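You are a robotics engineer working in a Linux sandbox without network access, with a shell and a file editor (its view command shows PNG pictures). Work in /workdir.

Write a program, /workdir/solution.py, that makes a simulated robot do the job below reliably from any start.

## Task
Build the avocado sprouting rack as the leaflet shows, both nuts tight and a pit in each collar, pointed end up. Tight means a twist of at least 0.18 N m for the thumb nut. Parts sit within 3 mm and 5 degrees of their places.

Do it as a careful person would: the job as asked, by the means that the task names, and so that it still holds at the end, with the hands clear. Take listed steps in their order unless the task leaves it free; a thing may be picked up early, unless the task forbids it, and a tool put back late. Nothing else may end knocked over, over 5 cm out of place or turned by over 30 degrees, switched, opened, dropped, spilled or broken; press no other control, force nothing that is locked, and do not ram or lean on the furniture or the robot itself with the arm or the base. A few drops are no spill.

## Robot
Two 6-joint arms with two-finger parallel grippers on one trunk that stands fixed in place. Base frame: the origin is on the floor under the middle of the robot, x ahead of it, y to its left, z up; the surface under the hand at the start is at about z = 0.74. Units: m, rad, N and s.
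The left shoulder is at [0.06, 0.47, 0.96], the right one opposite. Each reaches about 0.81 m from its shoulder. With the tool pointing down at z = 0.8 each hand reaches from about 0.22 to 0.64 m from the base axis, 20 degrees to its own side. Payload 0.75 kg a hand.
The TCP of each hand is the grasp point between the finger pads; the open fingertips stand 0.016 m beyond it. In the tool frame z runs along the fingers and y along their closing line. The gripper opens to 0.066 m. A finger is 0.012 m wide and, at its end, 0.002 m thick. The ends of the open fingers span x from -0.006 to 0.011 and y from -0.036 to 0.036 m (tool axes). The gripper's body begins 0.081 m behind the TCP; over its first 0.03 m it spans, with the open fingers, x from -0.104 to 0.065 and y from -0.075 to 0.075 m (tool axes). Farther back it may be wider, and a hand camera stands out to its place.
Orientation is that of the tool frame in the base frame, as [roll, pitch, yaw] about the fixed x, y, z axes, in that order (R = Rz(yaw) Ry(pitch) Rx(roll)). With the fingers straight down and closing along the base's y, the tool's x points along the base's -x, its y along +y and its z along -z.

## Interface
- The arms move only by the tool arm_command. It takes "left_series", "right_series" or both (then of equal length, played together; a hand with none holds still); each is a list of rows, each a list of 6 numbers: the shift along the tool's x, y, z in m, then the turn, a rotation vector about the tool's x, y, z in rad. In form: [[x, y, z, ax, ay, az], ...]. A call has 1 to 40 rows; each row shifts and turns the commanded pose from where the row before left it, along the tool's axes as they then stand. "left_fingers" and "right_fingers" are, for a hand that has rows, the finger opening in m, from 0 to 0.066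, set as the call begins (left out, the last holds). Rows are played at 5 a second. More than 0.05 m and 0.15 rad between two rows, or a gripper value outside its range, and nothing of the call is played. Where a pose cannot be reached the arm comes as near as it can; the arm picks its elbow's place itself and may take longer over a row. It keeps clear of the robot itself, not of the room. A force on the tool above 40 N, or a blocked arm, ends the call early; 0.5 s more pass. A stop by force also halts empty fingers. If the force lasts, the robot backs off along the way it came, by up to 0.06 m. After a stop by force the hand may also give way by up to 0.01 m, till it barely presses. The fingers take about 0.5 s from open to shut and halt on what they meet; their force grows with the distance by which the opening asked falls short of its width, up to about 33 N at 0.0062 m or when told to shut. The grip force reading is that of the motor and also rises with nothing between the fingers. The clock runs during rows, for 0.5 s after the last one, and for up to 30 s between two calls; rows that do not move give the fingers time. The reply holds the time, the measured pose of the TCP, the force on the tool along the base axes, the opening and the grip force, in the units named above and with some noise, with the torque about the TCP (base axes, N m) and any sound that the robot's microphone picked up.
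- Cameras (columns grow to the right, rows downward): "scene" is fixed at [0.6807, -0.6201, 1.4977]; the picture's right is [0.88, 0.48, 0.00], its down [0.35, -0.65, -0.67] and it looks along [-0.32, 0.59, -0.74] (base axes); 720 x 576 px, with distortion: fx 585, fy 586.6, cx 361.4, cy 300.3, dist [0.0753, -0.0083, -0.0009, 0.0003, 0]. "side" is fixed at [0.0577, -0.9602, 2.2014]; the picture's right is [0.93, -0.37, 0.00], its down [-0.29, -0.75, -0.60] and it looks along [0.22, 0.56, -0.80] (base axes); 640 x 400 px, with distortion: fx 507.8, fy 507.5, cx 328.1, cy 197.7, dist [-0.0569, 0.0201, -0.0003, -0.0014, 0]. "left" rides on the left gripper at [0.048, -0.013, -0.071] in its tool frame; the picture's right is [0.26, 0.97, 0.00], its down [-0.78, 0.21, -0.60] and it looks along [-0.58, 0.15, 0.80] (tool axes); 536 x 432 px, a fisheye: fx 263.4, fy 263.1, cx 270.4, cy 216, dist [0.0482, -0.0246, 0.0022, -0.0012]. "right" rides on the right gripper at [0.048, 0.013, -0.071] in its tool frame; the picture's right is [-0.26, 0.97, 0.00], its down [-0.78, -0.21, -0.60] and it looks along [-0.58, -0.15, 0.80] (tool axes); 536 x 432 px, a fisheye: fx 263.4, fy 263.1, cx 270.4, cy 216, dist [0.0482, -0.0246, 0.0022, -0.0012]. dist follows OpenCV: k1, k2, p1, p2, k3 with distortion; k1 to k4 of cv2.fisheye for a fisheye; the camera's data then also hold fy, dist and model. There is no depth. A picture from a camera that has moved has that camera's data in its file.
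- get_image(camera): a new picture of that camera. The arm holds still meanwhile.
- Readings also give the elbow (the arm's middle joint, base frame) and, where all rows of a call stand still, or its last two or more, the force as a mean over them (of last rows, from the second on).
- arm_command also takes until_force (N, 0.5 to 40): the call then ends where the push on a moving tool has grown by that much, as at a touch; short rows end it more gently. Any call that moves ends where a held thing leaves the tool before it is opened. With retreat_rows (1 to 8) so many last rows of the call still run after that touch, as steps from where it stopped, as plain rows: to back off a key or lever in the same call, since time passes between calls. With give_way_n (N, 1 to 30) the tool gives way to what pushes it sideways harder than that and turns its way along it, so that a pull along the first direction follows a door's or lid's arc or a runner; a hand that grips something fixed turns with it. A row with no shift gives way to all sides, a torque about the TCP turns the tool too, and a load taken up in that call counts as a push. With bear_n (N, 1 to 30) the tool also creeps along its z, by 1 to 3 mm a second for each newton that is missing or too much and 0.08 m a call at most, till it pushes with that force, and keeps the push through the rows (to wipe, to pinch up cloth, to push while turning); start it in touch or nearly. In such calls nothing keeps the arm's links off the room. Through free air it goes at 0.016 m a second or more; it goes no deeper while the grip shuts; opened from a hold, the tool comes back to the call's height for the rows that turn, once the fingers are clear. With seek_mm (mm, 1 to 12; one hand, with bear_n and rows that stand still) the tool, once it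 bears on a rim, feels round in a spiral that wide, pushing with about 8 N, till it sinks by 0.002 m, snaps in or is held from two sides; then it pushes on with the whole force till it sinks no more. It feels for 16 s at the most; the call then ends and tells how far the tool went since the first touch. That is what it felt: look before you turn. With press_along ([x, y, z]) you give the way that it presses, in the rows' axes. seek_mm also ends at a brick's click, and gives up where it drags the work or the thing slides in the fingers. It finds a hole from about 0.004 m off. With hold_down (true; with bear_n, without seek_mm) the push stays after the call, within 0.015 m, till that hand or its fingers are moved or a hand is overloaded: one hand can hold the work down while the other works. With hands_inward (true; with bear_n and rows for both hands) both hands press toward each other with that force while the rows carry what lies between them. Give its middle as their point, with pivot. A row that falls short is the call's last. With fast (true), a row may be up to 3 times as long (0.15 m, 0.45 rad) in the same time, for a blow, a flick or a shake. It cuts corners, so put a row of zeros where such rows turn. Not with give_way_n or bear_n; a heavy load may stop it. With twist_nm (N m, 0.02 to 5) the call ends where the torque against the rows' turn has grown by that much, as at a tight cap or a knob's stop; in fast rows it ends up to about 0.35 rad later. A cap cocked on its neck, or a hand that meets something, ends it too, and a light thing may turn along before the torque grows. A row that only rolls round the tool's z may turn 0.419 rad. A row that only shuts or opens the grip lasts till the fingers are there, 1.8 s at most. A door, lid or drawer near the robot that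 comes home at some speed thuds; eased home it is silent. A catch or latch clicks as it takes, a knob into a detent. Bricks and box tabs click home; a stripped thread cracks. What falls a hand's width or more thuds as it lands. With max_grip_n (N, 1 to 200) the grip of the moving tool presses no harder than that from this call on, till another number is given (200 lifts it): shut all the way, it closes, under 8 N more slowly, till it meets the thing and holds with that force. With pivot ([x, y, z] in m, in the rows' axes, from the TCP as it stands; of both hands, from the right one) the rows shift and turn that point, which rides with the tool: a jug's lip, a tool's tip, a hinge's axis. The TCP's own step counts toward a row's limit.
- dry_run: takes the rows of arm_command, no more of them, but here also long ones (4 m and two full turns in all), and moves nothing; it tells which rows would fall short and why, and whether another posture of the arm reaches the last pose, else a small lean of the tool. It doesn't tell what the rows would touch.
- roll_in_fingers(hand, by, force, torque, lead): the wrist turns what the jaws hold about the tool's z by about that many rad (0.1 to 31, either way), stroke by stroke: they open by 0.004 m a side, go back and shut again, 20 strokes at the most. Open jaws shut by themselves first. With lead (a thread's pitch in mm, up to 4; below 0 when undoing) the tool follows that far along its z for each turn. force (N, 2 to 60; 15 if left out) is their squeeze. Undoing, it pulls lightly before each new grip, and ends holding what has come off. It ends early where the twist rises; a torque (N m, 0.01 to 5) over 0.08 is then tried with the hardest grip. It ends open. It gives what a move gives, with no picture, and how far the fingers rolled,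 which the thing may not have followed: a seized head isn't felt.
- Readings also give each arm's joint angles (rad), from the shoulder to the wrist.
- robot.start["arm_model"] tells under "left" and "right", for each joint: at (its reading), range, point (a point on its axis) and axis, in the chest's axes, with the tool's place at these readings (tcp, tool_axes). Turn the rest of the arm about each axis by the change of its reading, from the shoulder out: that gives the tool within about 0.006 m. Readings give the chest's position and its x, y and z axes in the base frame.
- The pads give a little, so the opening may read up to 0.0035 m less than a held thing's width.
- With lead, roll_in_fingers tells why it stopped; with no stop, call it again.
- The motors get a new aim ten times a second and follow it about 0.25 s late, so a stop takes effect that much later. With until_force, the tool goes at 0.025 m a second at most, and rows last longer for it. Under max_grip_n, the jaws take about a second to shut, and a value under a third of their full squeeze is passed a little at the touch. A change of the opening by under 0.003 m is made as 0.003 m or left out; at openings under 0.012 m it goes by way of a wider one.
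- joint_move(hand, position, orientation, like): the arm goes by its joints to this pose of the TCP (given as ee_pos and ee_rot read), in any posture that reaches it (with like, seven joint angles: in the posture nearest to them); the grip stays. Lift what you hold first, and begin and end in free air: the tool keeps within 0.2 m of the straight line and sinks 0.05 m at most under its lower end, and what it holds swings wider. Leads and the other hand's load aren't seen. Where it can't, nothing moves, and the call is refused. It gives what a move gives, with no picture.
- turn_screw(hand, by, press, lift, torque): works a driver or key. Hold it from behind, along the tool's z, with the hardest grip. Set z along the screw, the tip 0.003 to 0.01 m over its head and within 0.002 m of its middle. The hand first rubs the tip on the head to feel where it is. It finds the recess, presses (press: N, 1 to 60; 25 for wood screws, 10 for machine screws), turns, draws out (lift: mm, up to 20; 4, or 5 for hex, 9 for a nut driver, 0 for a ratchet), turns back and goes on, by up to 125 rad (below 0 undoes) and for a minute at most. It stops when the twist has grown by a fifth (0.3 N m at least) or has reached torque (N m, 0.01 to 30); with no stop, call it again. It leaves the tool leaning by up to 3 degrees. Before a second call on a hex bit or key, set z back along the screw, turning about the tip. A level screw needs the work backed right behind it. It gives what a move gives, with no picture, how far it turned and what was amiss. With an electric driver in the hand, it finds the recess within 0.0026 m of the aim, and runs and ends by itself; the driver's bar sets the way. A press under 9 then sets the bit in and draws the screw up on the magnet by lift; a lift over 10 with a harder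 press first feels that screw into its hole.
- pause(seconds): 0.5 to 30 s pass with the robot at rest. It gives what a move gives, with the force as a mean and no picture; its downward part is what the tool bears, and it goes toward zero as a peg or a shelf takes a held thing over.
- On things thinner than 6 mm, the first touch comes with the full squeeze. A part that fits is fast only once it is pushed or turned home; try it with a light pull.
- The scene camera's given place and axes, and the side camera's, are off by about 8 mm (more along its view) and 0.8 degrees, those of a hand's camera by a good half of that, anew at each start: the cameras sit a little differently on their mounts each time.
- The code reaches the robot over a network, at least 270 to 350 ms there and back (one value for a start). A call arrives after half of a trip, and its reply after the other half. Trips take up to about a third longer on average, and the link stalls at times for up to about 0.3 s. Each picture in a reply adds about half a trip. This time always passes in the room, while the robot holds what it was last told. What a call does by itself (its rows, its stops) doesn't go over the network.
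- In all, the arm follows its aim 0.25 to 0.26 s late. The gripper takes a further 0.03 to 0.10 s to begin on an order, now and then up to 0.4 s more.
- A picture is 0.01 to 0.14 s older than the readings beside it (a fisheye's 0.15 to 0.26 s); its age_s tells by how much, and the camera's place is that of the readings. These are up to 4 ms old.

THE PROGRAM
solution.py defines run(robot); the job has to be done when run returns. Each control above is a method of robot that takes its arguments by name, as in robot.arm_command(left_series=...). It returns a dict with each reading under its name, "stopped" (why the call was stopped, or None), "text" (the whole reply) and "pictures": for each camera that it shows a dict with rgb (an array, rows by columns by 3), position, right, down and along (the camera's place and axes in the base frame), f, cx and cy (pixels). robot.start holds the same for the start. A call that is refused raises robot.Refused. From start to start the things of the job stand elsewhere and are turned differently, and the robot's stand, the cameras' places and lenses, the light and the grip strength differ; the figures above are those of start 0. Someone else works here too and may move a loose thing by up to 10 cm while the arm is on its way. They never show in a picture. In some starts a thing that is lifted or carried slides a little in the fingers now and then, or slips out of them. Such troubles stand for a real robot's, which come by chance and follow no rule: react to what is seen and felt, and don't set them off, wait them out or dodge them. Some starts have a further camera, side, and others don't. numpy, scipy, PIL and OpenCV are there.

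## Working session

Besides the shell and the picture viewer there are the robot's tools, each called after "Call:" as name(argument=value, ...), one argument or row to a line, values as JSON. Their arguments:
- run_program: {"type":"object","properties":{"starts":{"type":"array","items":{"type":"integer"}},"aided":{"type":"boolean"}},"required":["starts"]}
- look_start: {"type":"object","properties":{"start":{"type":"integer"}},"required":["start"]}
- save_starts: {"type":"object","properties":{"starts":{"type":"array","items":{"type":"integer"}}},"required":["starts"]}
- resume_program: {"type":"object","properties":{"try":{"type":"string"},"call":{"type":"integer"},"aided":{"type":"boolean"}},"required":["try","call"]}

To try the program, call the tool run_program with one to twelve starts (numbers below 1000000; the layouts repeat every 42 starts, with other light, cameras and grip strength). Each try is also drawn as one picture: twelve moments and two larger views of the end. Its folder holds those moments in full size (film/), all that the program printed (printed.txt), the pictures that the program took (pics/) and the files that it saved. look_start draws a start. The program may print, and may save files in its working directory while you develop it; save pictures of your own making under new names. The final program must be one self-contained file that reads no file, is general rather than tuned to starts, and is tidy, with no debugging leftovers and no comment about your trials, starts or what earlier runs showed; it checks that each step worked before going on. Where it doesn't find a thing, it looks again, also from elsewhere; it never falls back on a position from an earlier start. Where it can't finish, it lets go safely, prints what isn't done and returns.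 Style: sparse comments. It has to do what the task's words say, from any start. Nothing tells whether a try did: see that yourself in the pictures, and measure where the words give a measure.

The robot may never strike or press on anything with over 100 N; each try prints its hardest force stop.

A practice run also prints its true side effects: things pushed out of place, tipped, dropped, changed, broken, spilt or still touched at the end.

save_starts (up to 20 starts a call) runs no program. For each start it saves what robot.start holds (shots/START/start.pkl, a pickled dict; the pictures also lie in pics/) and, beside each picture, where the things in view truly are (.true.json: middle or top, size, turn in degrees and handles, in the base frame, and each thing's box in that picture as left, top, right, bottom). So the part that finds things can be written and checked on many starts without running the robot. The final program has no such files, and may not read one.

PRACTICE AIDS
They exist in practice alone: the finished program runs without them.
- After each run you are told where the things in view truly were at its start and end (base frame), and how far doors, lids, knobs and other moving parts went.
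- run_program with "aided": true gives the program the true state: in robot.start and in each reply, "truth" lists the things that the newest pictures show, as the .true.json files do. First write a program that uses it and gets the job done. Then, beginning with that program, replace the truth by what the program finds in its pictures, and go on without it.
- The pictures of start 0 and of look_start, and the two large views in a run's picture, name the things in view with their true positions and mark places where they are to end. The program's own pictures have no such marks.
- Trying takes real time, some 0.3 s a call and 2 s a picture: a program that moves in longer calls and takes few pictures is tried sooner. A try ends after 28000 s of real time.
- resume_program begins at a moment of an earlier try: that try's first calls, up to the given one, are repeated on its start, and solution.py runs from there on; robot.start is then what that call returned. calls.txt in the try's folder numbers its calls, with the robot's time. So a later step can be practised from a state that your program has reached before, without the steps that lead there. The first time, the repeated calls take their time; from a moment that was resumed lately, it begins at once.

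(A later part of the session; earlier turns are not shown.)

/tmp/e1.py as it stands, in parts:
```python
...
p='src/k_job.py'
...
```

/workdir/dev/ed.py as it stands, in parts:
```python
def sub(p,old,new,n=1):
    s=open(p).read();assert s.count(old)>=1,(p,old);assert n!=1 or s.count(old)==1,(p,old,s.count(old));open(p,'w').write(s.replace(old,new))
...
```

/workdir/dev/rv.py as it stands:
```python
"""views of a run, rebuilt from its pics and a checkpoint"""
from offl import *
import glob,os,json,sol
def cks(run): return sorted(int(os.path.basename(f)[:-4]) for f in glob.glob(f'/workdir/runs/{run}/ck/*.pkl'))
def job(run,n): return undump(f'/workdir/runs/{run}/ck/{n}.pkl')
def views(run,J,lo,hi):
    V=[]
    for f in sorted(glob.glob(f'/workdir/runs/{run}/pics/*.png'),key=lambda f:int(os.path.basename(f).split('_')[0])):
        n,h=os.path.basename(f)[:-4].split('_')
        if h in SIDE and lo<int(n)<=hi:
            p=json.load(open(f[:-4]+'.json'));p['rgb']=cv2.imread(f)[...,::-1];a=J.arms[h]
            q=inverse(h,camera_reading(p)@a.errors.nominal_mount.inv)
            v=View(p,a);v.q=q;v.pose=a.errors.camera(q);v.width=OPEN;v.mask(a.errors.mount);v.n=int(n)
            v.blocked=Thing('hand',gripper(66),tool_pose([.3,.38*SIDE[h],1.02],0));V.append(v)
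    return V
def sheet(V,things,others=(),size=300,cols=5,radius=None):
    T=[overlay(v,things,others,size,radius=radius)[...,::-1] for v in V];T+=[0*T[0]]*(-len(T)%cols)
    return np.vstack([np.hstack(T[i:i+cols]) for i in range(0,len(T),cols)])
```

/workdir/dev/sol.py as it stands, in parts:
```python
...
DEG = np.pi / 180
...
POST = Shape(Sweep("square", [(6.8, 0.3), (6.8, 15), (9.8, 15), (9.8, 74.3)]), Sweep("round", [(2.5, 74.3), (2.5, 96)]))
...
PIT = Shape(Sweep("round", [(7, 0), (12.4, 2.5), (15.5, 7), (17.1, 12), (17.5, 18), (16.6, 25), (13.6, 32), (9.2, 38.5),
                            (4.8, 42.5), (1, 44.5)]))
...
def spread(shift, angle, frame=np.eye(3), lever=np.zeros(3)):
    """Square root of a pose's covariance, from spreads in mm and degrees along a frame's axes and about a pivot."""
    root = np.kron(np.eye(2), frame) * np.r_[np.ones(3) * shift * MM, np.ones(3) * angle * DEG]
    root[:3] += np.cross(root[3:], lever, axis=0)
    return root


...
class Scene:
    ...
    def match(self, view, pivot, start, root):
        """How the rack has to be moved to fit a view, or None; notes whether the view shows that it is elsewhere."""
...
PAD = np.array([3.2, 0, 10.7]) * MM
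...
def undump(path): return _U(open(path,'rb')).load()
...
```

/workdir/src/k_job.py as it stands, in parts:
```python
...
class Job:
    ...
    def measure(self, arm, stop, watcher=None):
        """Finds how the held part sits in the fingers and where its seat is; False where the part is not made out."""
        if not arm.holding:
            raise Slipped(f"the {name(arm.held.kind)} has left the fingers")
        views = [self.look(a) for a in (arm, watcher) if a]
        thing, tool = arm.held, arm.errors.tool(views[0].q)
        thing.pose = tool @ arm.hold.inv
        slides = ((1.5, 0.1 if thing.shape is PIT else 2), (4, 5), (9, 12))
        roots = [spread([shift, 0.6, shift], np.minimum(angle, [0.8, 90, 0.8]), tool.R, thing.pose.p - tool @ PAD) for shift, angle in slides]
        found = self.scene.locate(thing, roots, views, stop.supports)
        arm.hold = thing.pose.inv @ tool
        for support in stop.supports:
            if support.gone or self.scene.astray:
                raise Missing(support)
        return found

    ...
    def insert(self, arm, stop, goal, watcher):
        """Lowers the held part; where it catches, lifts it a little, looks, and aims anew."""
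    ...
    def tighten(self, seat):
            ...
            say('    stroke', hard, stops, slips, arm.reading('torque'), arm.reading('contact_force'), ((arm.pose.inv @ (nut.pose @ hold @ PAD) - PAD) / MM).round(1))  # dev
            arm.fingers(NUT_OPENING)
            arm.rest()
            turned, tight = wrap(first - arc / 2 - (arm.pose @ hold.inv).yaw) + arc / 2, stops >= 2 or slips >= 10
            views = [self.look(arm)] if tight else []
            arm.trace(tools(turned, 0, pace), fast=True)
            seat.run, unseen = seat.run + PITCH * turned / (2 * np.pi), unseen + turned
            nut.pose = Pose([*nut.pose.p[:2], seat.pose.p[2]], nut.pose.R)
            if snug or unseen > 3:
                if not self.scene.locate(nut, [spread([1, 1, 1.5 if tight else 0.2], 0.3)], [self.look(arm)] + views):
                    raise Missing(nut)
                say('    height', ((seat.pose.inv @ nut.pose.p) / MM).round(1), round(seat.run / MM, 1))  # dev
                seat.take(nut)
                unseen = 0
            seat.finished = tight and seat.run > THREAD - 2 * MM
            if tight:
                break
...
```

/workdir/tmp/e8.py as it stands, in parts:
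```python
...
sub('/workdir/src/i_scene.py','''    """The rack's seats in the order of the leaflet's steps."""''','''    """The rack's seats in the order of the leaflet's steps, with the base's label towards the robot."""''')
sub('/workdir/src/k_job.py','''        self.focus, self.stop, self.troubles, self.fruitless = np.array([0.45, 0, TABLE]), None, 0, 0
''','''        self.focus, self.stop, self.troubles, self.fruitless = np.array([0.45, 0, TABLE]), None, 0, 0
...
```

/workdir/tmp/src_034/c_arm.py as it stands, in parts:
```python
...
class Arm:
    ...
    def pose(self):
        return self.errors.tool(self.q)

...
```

```bash
cd /workdir; sed -i 's/if snug or unseen > 3:/if snug or unseen > 1.5:/' src/k_job.py; for s in 22 28; do f=runs/034_start$s/out.txt; n=$(grep -n TROUBLE $f | head -1 | cut -d: -f1); m=$(head -$n $f | grep -n "^pick" | tail -1 | cut -d: -f1); echo "=== $s"; sed -n "$m,$((n+50))p" $f | grep -v "route\|align" | sed 's/fit#\([0-9]*\) base [^|]*|/#\1/' | cut -c1-120 | awk '/^pick/{c++} c<2'; done
```

```text
=== 22
pick post by right cost 2.7 tilt 25 heading -90 lean 0
      fit#71 post 0.61/159/0.91 [-1.2 -0.4 1.5] [0.0 0.0 -0.8]
      settled 0 [-0.5 -0.4  0.6]
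      settled 2 [ 0.2  0.3 -0.3]
    shut 0.0187 33.0
  deliver post by right to [440.  23. 749.] cost 1.1 seat
      #82 post 0.63/304/0.85 [-0.1 -0.1 -2.7] [-0.9 0.4 0.3]
      settled 0 [-0.6  0.5  0.4]
      #85 post 0.61/308/0.78 [-0.1 0.2 -0.4] [0.0 -0.1 0.3]
      settled 7 [ 0.2  0.1 -0.6]
    sunk to 10: [ 0.7  0.2 12.6] 6.7 [-2.1, -2.8, 5.0]
      #96 post 0.60/304/0.76 [-0.0 -0.3 -0.0] [0.6 0.1 -0.1]
    gap [ 0.2  1.3 13.3]
      settled 1 [ 0.3  0.2 -1.7]
      #100 post 0.63/303/0.81 [0.0 -0.0 0.0] [-0.0 -0.0 -0.3]
      settled 1 [ 0.3 -0.1  0.4]
    sunk to 10: [ 1.  -0.1 12.8] 6.2 [-1.3, -3.7, 6.0]
      #105 post 0.62/302/0.75 [0.0 0.3 0.1] [-1.6 0.0 0.0]
    gap [-0.1 -0.1 12.9]
      settled 2 [1.4 0.1 2. ]
      #111 post 0.59/304/0.81 [0.0 0.2 -0.1] [0.5 0.1 0.3]
      settled 7 [-0.  -0.3 -0.2]
    sunk to 10: [ 1.2  0.5 14.3] 0.3 [1.5, -0.1, 0.3]
    sunk to 6: [ 1.   0.3 12.6] 4.2 [-6.0, -7.4, 4.2]
    sunk to 4: [ 1.1  0.3 12.6] 9.4 [-2.4, -5.9, 9.4]
      #125 post 0.54/304/0.79 [0.0 0.4 -0.2] [-0.4 0.2 -0.0]
      #125 post 0.54/304/0.79 [0.0 0.3 -0.3] [-0.2 0.2 -0.1]
      #125 post 0.54/304/0.79 [0.0 0.4 -0.2] [-0.6 0.1 -0.1]
    gap [ 0.6  1.7 14. ]
      settled 2 [ 0.7 -0.6  0.8]
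      #130 post 0.58/303/0.80 [-0.0 -0.5 0.4] [0.3 -0.1 -0.3]
      settled 7 [-0.9  0.9 -0.7]
    sunk to 10: [ 1.1  2.1 17.4] 0.6 [0.6, 0.2, 0.3]
    sunk to 6: [ 2.1  1.9 15.6] 3.1 [-2.6, -2.5, 2.8]
    sunk to 4: [ 2.6  3.3 15.4] 2.4 [-3.9, -3.6, 2.1]
    sunk to -2: [ 4.3  4.1 15.6] 8.3 [-4.0, -3.0, 8.0]
      #145 post 0.59/304/0.77 [-0.0 -0.3 0.2] [0.4 -0.0 0.1]
    gap [ 4.5  7.  16. ]
      settled 2 [-0.1  0.1  1.9]
      #150 post 0.60/306/0.78 [0.0 0.3 -0.2] [-0.2 0.0 0.1]
      settled 7 [-1.8  0.4  0.6]
    sunk to 10: [ 1.   2.3 17.8] 0.3 [0.5, -0.4, 0.1]
    sunk to 6: [ 2.3  2.4 15.3] 3.6 [-1.5, -1.5, 3.4]
    sunk to 4: [ 3.5  3.3 15.3] 8.3 [0.2, -1.0, 8.1]
      #164 post 0.56/303/0.82 [0.0 0.5 -0.6] [-0.1 0.0 -0.0]
      #164 post 0.56/305/0.82 [0.1 0.9 -0.7] [-0.8 0.1 -0.3]
      #164 post 0.55/305/0.82 [0.1 0.7 -0.6] [-0.4 0.1 -0.2]
    gap [ 2.3  5.3 15.3]
      settled 2 [0.8 0.  2.8]
      #170 post 0.60/304/0.77 [-0.0 -0.4 0.4] [-0.2 -0.0 0.2]
      settled 5 [-0.5 -0.1 -0.4]
    sunk to 10: [ 2.4  0.5 16.1] 0.3 [0.0, -0.4, 0.8]
    sunk to 6: [ 2.9  1.6 15.4] 4.5 [0.5, -1.0, 5.0]
    sunk to 4: [ 4.   1.9 15.3] 3.6 [0.9, -1.4, 4.1]
    sunk to -2: [ 5.3  3.2 15.3] 7.3 [-2.3, -3.6, 7.8]
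      #182 post 0.59/301/0.79 [-0.1 -0.4 0.3] [0.1 -0.1 -0.2]
    gap [ 6.   4.7 15.9]
TROUBLE the post does not go in
   lost base [ 454. -127.  743.] 0.68 319 0.64
   found base [ 454. -132.  740.] 0 0.71 0.76 [0.89, 0.89, 0.61, 0.58]
      fit#202 yellow 0.77/579/0.90 [0.1 0.3 -0.1] [-0.0 -0.2 -0.2]
      fit#202 blue 0.78/439/0.88 [0.2 -0.0 0.4] [-0.1 -0.1 -0.2]
      fit#202 red 0.71/439/0.84 [1.2 -0.0 -0.4] [0.0 -0.1 -0.1]
--- checkpoint 202 t=407.4 real=801
  deliver post by right to [440.  19. 747.] cost 1.3 seat
      #207 post 0.69/283/0.58 [0.4 -0.1 -0.7] [-0.3 -0.1 -0.9]
      settled 2 [-0.7  0.8 -0.4]
      #213 post 0.67/277/0.61 [-0.9 0.1 0.7] [-0.0 -0.6 -0.0]
      settled 3 [-0.  -0.6  0.5]
    sunk to 10: [ 0.8  0.  13.9] 0.7 [-0.9, -2.4, 1.2]
    sunk to 6: [ 0.8  1.4 13.3] 5.3 [-3.3, -3.1, 5.8]
      #221 post 0.66/276/0.56 [0.4 -0.0 -0.3] [-0.1 0.3 0.1]
    gap [ 0.7  1.1 14.1]
      settled 2 [ 1.1 -0.7  0.2]
      #226 post 0.69/282/0.64 [0.5 -0.0 -0.3] [0.1 0.3 -0.0]
      settled 2 [0.  0.1 0.7]
    sunk to 10: [ 1.5  0.6 17. ] 1.5 [0.9, 0.1, 0.8]
    sunk to 6: [ 1.7  0.7 13.7] 1.5 [-0.1, -0.1, 0.8]
    sunk to 4: [ 0.9  0.6 11.9] 4.7 [-0.3, -2.0, 4.0]
    sunk to -2: [0.5 0.8 4.9] 2.3 [-1.3, -0.6, 1.6]
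    sunk to -4: [0.8 1.2 2.8] 0.2 [-2.1, -4.6, -0.5]
      #236 post 0.66/243/0.62 [-0.4 0.0 0.2] [-0.1 -0.2 -0.0]
    gap [0.2 0.4 4.9]
      settled 0 [ 0.2  0.7 -1.1]
      #239 post 0.66/252/0.63 [-0.1 0.0 0.1] [-0.0 0.0 -0.0]
=== 28
pick post by right cost 0.0 tilt 0 heading -4 lean 0
      fit#137 post 0.61/100/0.90 [0.3 1.2 0.0] [0.0 0.2 0.1]
      settled 1 [-0.8  0.5  0. ]
      settled 1 [0.3 0.7 0.1]
    shut 0.0189 30.2
  deliver post by right to [ 454. -173.  750.] cost 0.0 seat
      #147 post 0.64/214/0.71 [0.4 0.0 0.7] [0.1 0.1 -1.4]
      settled 1 [ 0.9  0.1 -0.2]
      #151 post 0.63/213/0.74 [-0.0 -0.0 0.0] [-0.1 -0.0 -0.5]
      settled 7 [-1.8 -1.9 -0.1]
    sunk to 10: [ 0.8  0.8 13.1] 8.1 [-1.4, -1.4, 6.5]
      #163 post 0.62/210/0.71 [-0.0 -0.1 0.1] [-0.1 -0.1 -0.4]
    gap [ 0.1  0.1 13.2]
      settled 2 [-0.2 -0.6  1.2]
      #169 post 0.59/214/0.73 [-0.1 -0.3 0.0] [0.6 0.1 -0.9]
      settled 7 [-0.6  0.1 -0.6]
    sunk to 10: [ 2.   1.9 15.8] 5.7 [-1.0, -1.0, 4.8]
      #181 post 0.59/210/0.75 [0.1 -0.0 0.0] [-0.0 -0.1 0.2]
    gap [ 2.8  2.3 16. ]
      settled 1 [0.8 0.5 1.1]
      #185 post 0.59/211/0.66 [-0.0 0.0 0.0] [0.0 -0.0 0.2]
      settled 7 [ 0.3 -0.4 -1.1]
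    sunk to 10: [ 0.4  0.8 13.6] 3.8 [-0.2, 0.1, 2.4]
    sunk to 6: [ 0.2  1.2 12.7] 10.4 [-2.7, -2.4, 9.0]
      #197 post 0.60/211/0.72 [0.1 -0.0 -0.1] [-0.0 0.1 -0.3]
    gap [-0.2 -0.1 13.2]
      settled 2 [-0.1  0.3  1.4]
      #203 post 0.57/215/0.71 [-0.0 0.0 -0.1] [-0.0 0.0 0.1]
      settled 3 [-0.3  0.2  0.8]
    sunk to 10: [ 0.1 -0.  13.1] 2.7 [-0.8, -1.7, 3.1]
    sunk to 6: [ 0.4 -0.  12.9] 9.5 [-2.5, -1.7, 9.9]
      #211 post 0.57/210/0.73 [-0.1 0.0 0.2] [0.0 -0.0 0.2]
    gap [-0.2 -0.  13.2]
      settled 0 [ 0.9  0.8 -0.5]
      #214 post 0.63/212/0.69 [0.2 -0.0 -0.3] [0.0 0.2 -0.1]
      settled 6 [-0.1  0.2  0.1]
    sunk to 10: [ 1.   1.  13.5] 0.8 [0.4, -0.2, 1.4]
    sunk to 6: [ 1.   0.7 13.1] 7.5 [-2.7, -3.4, 8.1]
      #225 post 0.58/210/0.76 [-0.1 0.0 0.2] [-0.0 -0.2 0.0]
    gap [-0.2  0.  13.2]
      settled 0 [-0.2  0.2 -1.2]
      #228 post 0.59/211/0.72 [0.0 0.0 -0.1] [-0.0 0.1 -0.1]
      settled 7 [-0.1  0.4  1.8]
    sunk to 10: [ 1.1  1.3 14.6] 1.2 [0.1, 1.2, 1.7]
    sunk to 6: [ 0.5  1.2 13.4] 11.0 [-3.0, -0.7, 11.5]
      #241 post 0.56/213/0.74 [-0.0 0.0 0.1] [0.0 -0.0 0.5]
    gap [-0.6 -0.2 13.8]
TROUBLE the post does not go in
   lost base [445. -20. 742.] 0.63 462 0.84
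   found base [445. -21. 741.] 0 0.69 0.92 [0.87, 0.87, 0.52, 0.5]
--- checkpoint 254 t=523.9 real=1004
  deliver post by right to [ 455. -173.  749.] cost 0.0 seat
      #259 post 0.59/210/0.86 [-0.3 0.1 -0.4] [-0.3 -0.5 0.5]
      settled 1 [1.1 0.5 1.2]
      #263 post 0.64/207/0.85 [-0.1 -0.1 0.2] [-0.1 0.1 0.9]
      settled 4 [-0.1  0.  -0.8]
    sunk to 10: [ 0.9  0.7 13.1] 2.3 [0.6, 0.1, 1.2]
    sunk to 6: [0.5 1.4 9. ] 2.0 [-0.8, 0.3, 0.9]
    sunk to 4: [0.1 1.2 6.8] 2.6 [-0.4, 0.1, 1.5]
    sunk to -2: [0.1 1.  0.9] 5.8 [-0.4, -0.5, 4.7]
      #274 post 0.61/165/0.82 [0.1 -0.0 0.1] [0.4 -0.1 -0.1]
    gap [ 0.1 -0.4  0.9]
      #279 post 0.69/254/0.66 [-0.3 -0.5 0.6] [-0.1 0.3 -0.8]
  placed post off [-0.1 -0.1  0.5] lean 0.3 [-0.1  0.3] holds 
--- checkpoint 279 t=575.2 real=1047
```

```bash
cd /workdir/dev; cat > g29.py <<'E'
from rv import *
import re
rows=[]
for d in sorted(glob.glob('/workdir/runs/03[234]_start*')):
    run=os.path.basename(d);L=open(d+'/out.txt').read().split('\n');J=None;fit=None;on=False
    for i,l in enumerate(L):
        if l.startswith('  deliver'): on=l.startswith('  deliver post') and 'seat' in l;hand=l.split()[3];first=True;k=0
        if not on: continue
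        if m:=re.match(r'\s+fit#(\d+)',l): last=int(m[1])
        if 'sunk to' in l and 'sunk' not in L[i-1] and 'sunk' not in L[i-2]: fit=last
        if l.startswith('    gap'):
            g=[float(x) for x in re.findall(r'-?\d+\.?\d*',l)]
            if first and os.path.exists(f'{d}/ov/{fit}.pkl'):
                J=J or job(run,cks(run)[1]);roots,before,W,things=undump(f'{d}/ov/{fit}.pkl');p=[t for t in roots if t.kind=='post'][0]
                tool=J.arms[hand].errors.tool(W[0].q);y=p.pose.R.T@tool.R[:,1];a=(np.degrees(np.arctan2(y[1],y[0]))+45)%90-45
                rows.append((a,np.degrees(y[2]),g[2],np.hypot(*g[:2]),k,180-tool.lean/DEG));k+=1
            first=g[2]>11
r=np.array(rows);print(len(r))
for name,c in (('yaw',0),('roll',1)):
  for lo,hi in ((-9,-2.5),(-2.5,-1.5),(-1.5,-.5),(-.5,.5),(.5,1.5),(1.5,2.5),(2.5,9)):
    m=(r[:,c]>lo)&(r[:,c]<=hi)
    if m.any(): print(name,lo,hi,m.sum(),'in',(r[m,2]<11).sum(),'chamfer',((r[m,2]>=11)&(r[m,2]<14.3)).sum(),'rim',(r[m,2]>=14.3).sum())
print('first tries',(r[:,4]==0).sum(),'in',((r[:,4]==0)&(r[:,2]<11)).sum())
print(r[(r[:,2]>=11)&(r[:,2]<14.3)].round(1))
E
OMP_NUM_THREADS=1 python3 g29.py; cat ../src/c_arm.py
```

```text
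120
yaw -2.5 -1.5 1 in 1 chamfer 0 rim 0
yaw -1.5 -0.5 23 in 10 chamfer 8 rim 5
yaw -0.5 0.5 58 in 37 chamfer 12 rim 9
yaw 0.5 1.5 29 in 19 chamfer 8 rim 2
yaw 1.5 2.5 2 in 1 chamfer 1 rim 0
yaw 2.5 9 7 in 1 chamfer 5 rim 1
roll -1.5 -0.5 6 in 6 chamfer 0 rim 0
roll -0.5 0.5 109 in 58 chamfer 34 rim 17
roll 0.5 1.5 5 in 5 chamfer 0 rim 0
first tries 74 in 51
[[ 1.1 -0.2 12.9  1.7  0.   0.3]
 [ 0.6  0.2 13.3  0.2  0.   0.7]
 [-0.1 -0.1 14.   0.7  0.  10.7]
 [-0.5 -0.  13.6  0.7  0.   0.3]
 [ 0.   0.3 13.1  1.1  0.   0.3]
 [-0.9 -0.2 13.8  0.8  4.  44.9]
 [ 0.6 -0.3 12.5  1.5  0.  45.3]
 [ 0.9 -0.2 12.1  1.1  1.  44.8]
 [ 3.1  0.5 13.6  0.4  0.   0.5]
 [-0.3  0.  14.   1.7  0.  19.3]
 [-0.7 -0.1 14.1  1.7  1.  19.3]
 [ 0.4 -0.  14.2  2.1  0.  50. ]
 [ 0.3 -0.2 12.7  1.1  3.  52.1]
 [ 0.  -0.1 12.5  1.4  5.  55. ]
 [-0.8  0.  12.6  0.9  0.  57.3]
 [-1.4  0.1 12.6  0.7  1.  57.5]
 [-1.3  0.1 11.9  1.6  2.  58.6]
 [ 0.9  0.2 13.7  0.5  4.  59.5]
 [-0.1  0.2 13.7  0.5  5.  60.1]
 [ 0.6  0.2 12.5  0.4  0.   0.3]
 [ 0.  -0.3 12.6  0.6  0.   9.8]
 [-0.5 -0.1 13.3  1.3  0.  25.5]
 [-0.1 -0.2 12.9  0.1  1.  25. ]
 [-0.4 -0.3 14.   1.8  2.  26.8]
 [ 0.7  0.  14.1  1.3  0.  26.3]
 [ 1.2  0.1 13.1  0.7  0.   0.4]
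 [-0.6  0.  11.2  0.6  0.   0.2]
 [ 1.9  0.2 13.2  0.1  0.   0.4]
 [ 2.7 -0.3 13.2  0.2  2.   0.3]
 [ 2.9 -0.2 13.2  0.2  3.   0.4]
 [ 2.8 -0.3 13.2  0.2  4.   0.4]
 [ 2.9 -0.2 13.8  0.6  5.   0.3]
 [-1.4 -0.2 13.8  1.4  0.   0.2]
 [ 0.4  0.1 13.   1.2  0.   0.8]]
# ---------------------------------------------------------------- motion

TIP = np.array([3.4, 0, 15.7]) * MM
FRICTION = np.array([3.5, 9.0, 7.0, 1.0, 0.5, 2.5]) * 1e-3
SAG = np.array([0.0, 2.6, 2.6, 8.0, 8.0, 0.0]) * 1e-3


class Arm:
    """One arm, commanded in true poses; what its motors read is mapped through the calibration."""

    def __init__(self, rig, hand):
        self.rig, self.hand = rig, hand
        self.errors = ArmErrors(hand, rig.last)
        self.order = self.q - self.sag(self.q)
        self.held = self.hold = self.white = None

    def reading(self, name):
        return self.rig.last[f"{self.hand}_{name}"]

    @property
    def q(self):
        a, s = self.reading("joint angles"), SIDE[self.hand]
        rough = np.array([s * a[0], a[1], a[3], s * a[4], a[5], s * a[6]])
        q = inverse(self.hand, tool_reading(self.rig.last, self.hand), rough)
        return rough if q is None else q

    @property
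    def pose(self):
        return self.errors.tool(self.q)

    @property
    def width(self):
        return self.reading("grip_width")

    @property
    def holding(self):
        return self.width > 0.4 * self.held.shape.box[1, 1] + 4 * MM

    @property
    def lead(self):
        """How far the motors' aim lies ahead of the joints: taken up by friction, or pressing."""
        return self.order - self.q + self.sag(self.q)

    @property
    def body(self):
        return Thing("hand", gripper(round(self.width / MM)), self.pose)

    @property
    def limbs(self):
        return [self.body, forearm(self.hand, self.q)]

    def bulk(self):
        """Points on the hand and on what it holds, in the tool frame, and the room that each needs."""
        hand = self.body.shape
        load = self.hold.inv @ self.held.shape.hull if self.held else np.zeros((0, 3))
        return np.vstack([hand.points, load]), np.r_[hand.room, np.zeros(len(load))]

    def sag(self, q):
        return SAG * weight_torque(self.hand, q)

    def joints(self, pose, near=None):
        q = self.errors.joints(pose, self.q if near is None else near)
        if q is None:
            raise NoWay(f"out of the {self.hand} arm's reach")
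        return q

    def send(self, orders, fingers=None, **options):
        rows, longest = [], np.array([0.036, 0.125]) * (3 if options.get("fast") else 1)
        for a, b in zip([self.order, *orders], orders):
            for n in itertools.count(1):
                poses = [forward(self.hand, q) for q in np.linspace(a, b, n + 1)]
                steps = np.array([np.r_[s.p, turn_of(s.R)] for s in (c.inv @ d for c, d in zip(poses, poses[1:]))])
                if (norm(steps.reshape(-1, 2, 3)) < longest).all():
                    break
            rows += steps.tolist()
        if fingers is not None:
            options[f"{self.hand}_fingers"] = float(np.clip(fingers, 0, OPEN))
        self.order = orders[-1]
        for first in range(0, len(rows), 40):
            reply = self.rig.call("arm_command", **{f"{self.hand}_series": rows[first:first + 40]}, **options)
            if reply["stopped"] or "out of reach" in reply["text"]:
                self.order = self.q - self.sag(self.q)
                if not reply["stopped"]:
                    raise NoWay(f"the {self.hand} arm falls short of a pose")
                stop = Twisted if "torque grew" in reply["stopped"] else Slipped if "left the tool" in reply["stopped"] else Failed
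                raise stop(f"the {self.hand} arm {reply['stopped']}")

    def follow(self, path, free=True, **options):
        """Runs through joint angles, leading each joint by its friction."""
        q, lead, orders = self.q, np.clip(self.lead, -FRICTION, FRICTION), []
        for ahead in path:
            lead = np.clip(lead + 8 * (ahead - q), -FRICTION, FRICTION)
            q = ahead
            orders.append(q + lead - self.sag(q))
        self.send(orders + orders[-1:], **options)
        if free:
            self.rest()

    def rest(self):
        """In free air no more than friction can hold a joint back."""
        self.order = self.order - self.lead + np.clip(self.lead, -1.3 * FRICTION - 0.003, 1.3 * FRICTION + 0.003)

    def trace(self, poses, **options):
        self.follow(list(itertools.accumulate(poses, lambda q, pose: self.joints(pose, q), initial=self.q))[1:], **options)

    def move(self, goal, step=0.02, **options):
        start, change = self.pose, goal.minus(self.pose)
        n = 1 + int(max(norm(change[:3]) / step, norm(change[3:]) / (4 * step)))
        self.trace([start.plus(change * i / n) for i in range(1, n + 1)], **options)

    def rise(self, height, step=0.02, **options):
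        self.move(within_reach(self.hand, self.pose.shifted(UP * height)), step, **options)

    def settle(self, goal, tolerance, points=TIP[None], tries=8):
        """Creeps up on a pose close by, till points of the tool are level with it within the tolerance."""
        lead = np.clip(self.lead, -FRICTION, FRICTION)
        for _ in range(tries):
            if norm((goal @ points - self.pose @ points) * [1, 1, 0.35]).max() < tolerance:
                break
            error = self.joints(goal) - self.q
            wanted = np.where(abs(error) > 1.5e-3, np.sign(error) * FRICTION, lead)
            self.send([self.order + 0.7 * error + 0.8 * (wanted - lead)] * 2)
            lead = wanted
        say('      settled', _, ((self.pose @ points - goal @ points) / MM).round(1).ravel())  # dev

    def press(self, force, rolls):
        """Bears straight down with a force, while the wrist rolls through some angles."""
        tool, points, axes = chain(self.hand, self.q)
        torque = np.cross(tool @ TIP - points, axes) @ UP * force
        order = self.q - self.sag(self.q) + SAG * torque + FRICTION * np.tanh(torque / 0.3)
        self.send([order + roll * np.eye(6)[5] for roll in rolls])

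    def relax(self):
        """Stops pressing, without moving."""
        self.send([self.q - self.sag(self.q) + np.clip(self.lead, -FRICTION, FRICTION) * 0.3] * 2)

    def fingers(self, width, rows=3, **options):
        self.send([self.order] * rows, fingers=width, **options)


class Rig:
    """The robot and its latest readings."""

    def __init__(self, robot):
        self.robot, self.last = robot, robot.start
        self.arms = {hand: Arm(self, hand) for hand in SIDE}

    def call(self, name, **arguments):
        try:
            reply = getattr(self.robot, name)(**arguments)
        except self.robot.Refused as refusal:
            raise Failed(f"{name} was refused: {refusal}") from None
        if "left_ee_pos" in reply:
            self.last = reply
            for arm in self.arms.values():
                if arm.held:
                    arm.held.pose = arm.pose @ arm.hold.inv
        return reply

    def picture(self, camera):
        return self.call("get_image", camera=camera)["pictures"][camera]
```

```bash
cd /workdir; cat > tmp/e10.py <<'E'
import sys;sys.path.insert(0,'/workdir/dev')
from ed import *
sub('/workdir/src/k_job.py','''        slides = ((1.5, 0.1 if thing.shape is PIT else 2), (4, 5), (9, 12))
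        roots = [spread([shift, 0.6, shift], np.minimum(angle, [0.8, 90, 0.8]), tool.R, thing.pose.p - tool @ PAD) for shift, angle in slides]
''','''        slides = ((1.5, 0.1 if thing.shape is PIT else 2), (4, 5), (9, 12))
        pads_allow = [0.8, 90, 0.12 if thing.shape is POST else 0.8]
        roots = [spread([shift, 0.6, shift], np.minimum(angle, pads_allow), tool.R, thing.pose.p - tool @ PAD) for shift, angle in slides]
''')
E
python3 tmp/e10.py; python3 dev/build.py; python3 dev/lint.py; cd dev; OMP_NUM_THREADS=1 python3 fake.py 34 18 | cut -c1-330; cd ..; rm -rf tmp/src_036; cp -r src tmp/src_036; df -h /workdir | tail -1; du -sh runs
```

```text
never read [('persistent_id', 2119), ('persistent_load', 2126)]
undefined set()
unused in verdict {'R'}
unused in outline {'view', 'others'}
unused in persistent_id {'s'}
unused in persistent_load {'s'}
2201 lines; longest 254 over 130: 33
34  ok 46s calls 456 rows 4568 minslack -7 poR:10/4.4 poL:10/0.2 poR:0/0.2 raR:38/9.2 nuR:10/5.3 nuL:10/0.6 nuR:0/0.0 vaR:40/3.5 vaR:30/1.8 vaR:20/0.8 vaR:10/0.4 reL:10/0.2 whL:20/1.0 blL:35/2.6 yeL:10/4.7 yeR:10/0.4 piL:20/3.7 piL:35/5.6 piL:10/2.4 piL:10/6.8 piR:10/2.5 label right 0 facing 0.85 False
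18  ok 53s calls 429 rows 4249 minslack 0 poR:0/4.1 poL:0/0.1 poR:0/0.0 raL:20/6.7 nuR:0/4.8 nuL:0/0.4 nuR:0/0.0 vaR:40/2.9 vaR:25/1.1 vaR:10/0.3 vaR:0/0.0 reL:0/0.0 whL:10/0.2 blL:10/0.3 yeL:25/1.2 piL:0/1.7 piL:10/2.5 piL:0/1.7 piL:25/4.0 label left 0 facing 0.71 False
/dev/vda        252G   30G   52G  37% /
29G	runs
```

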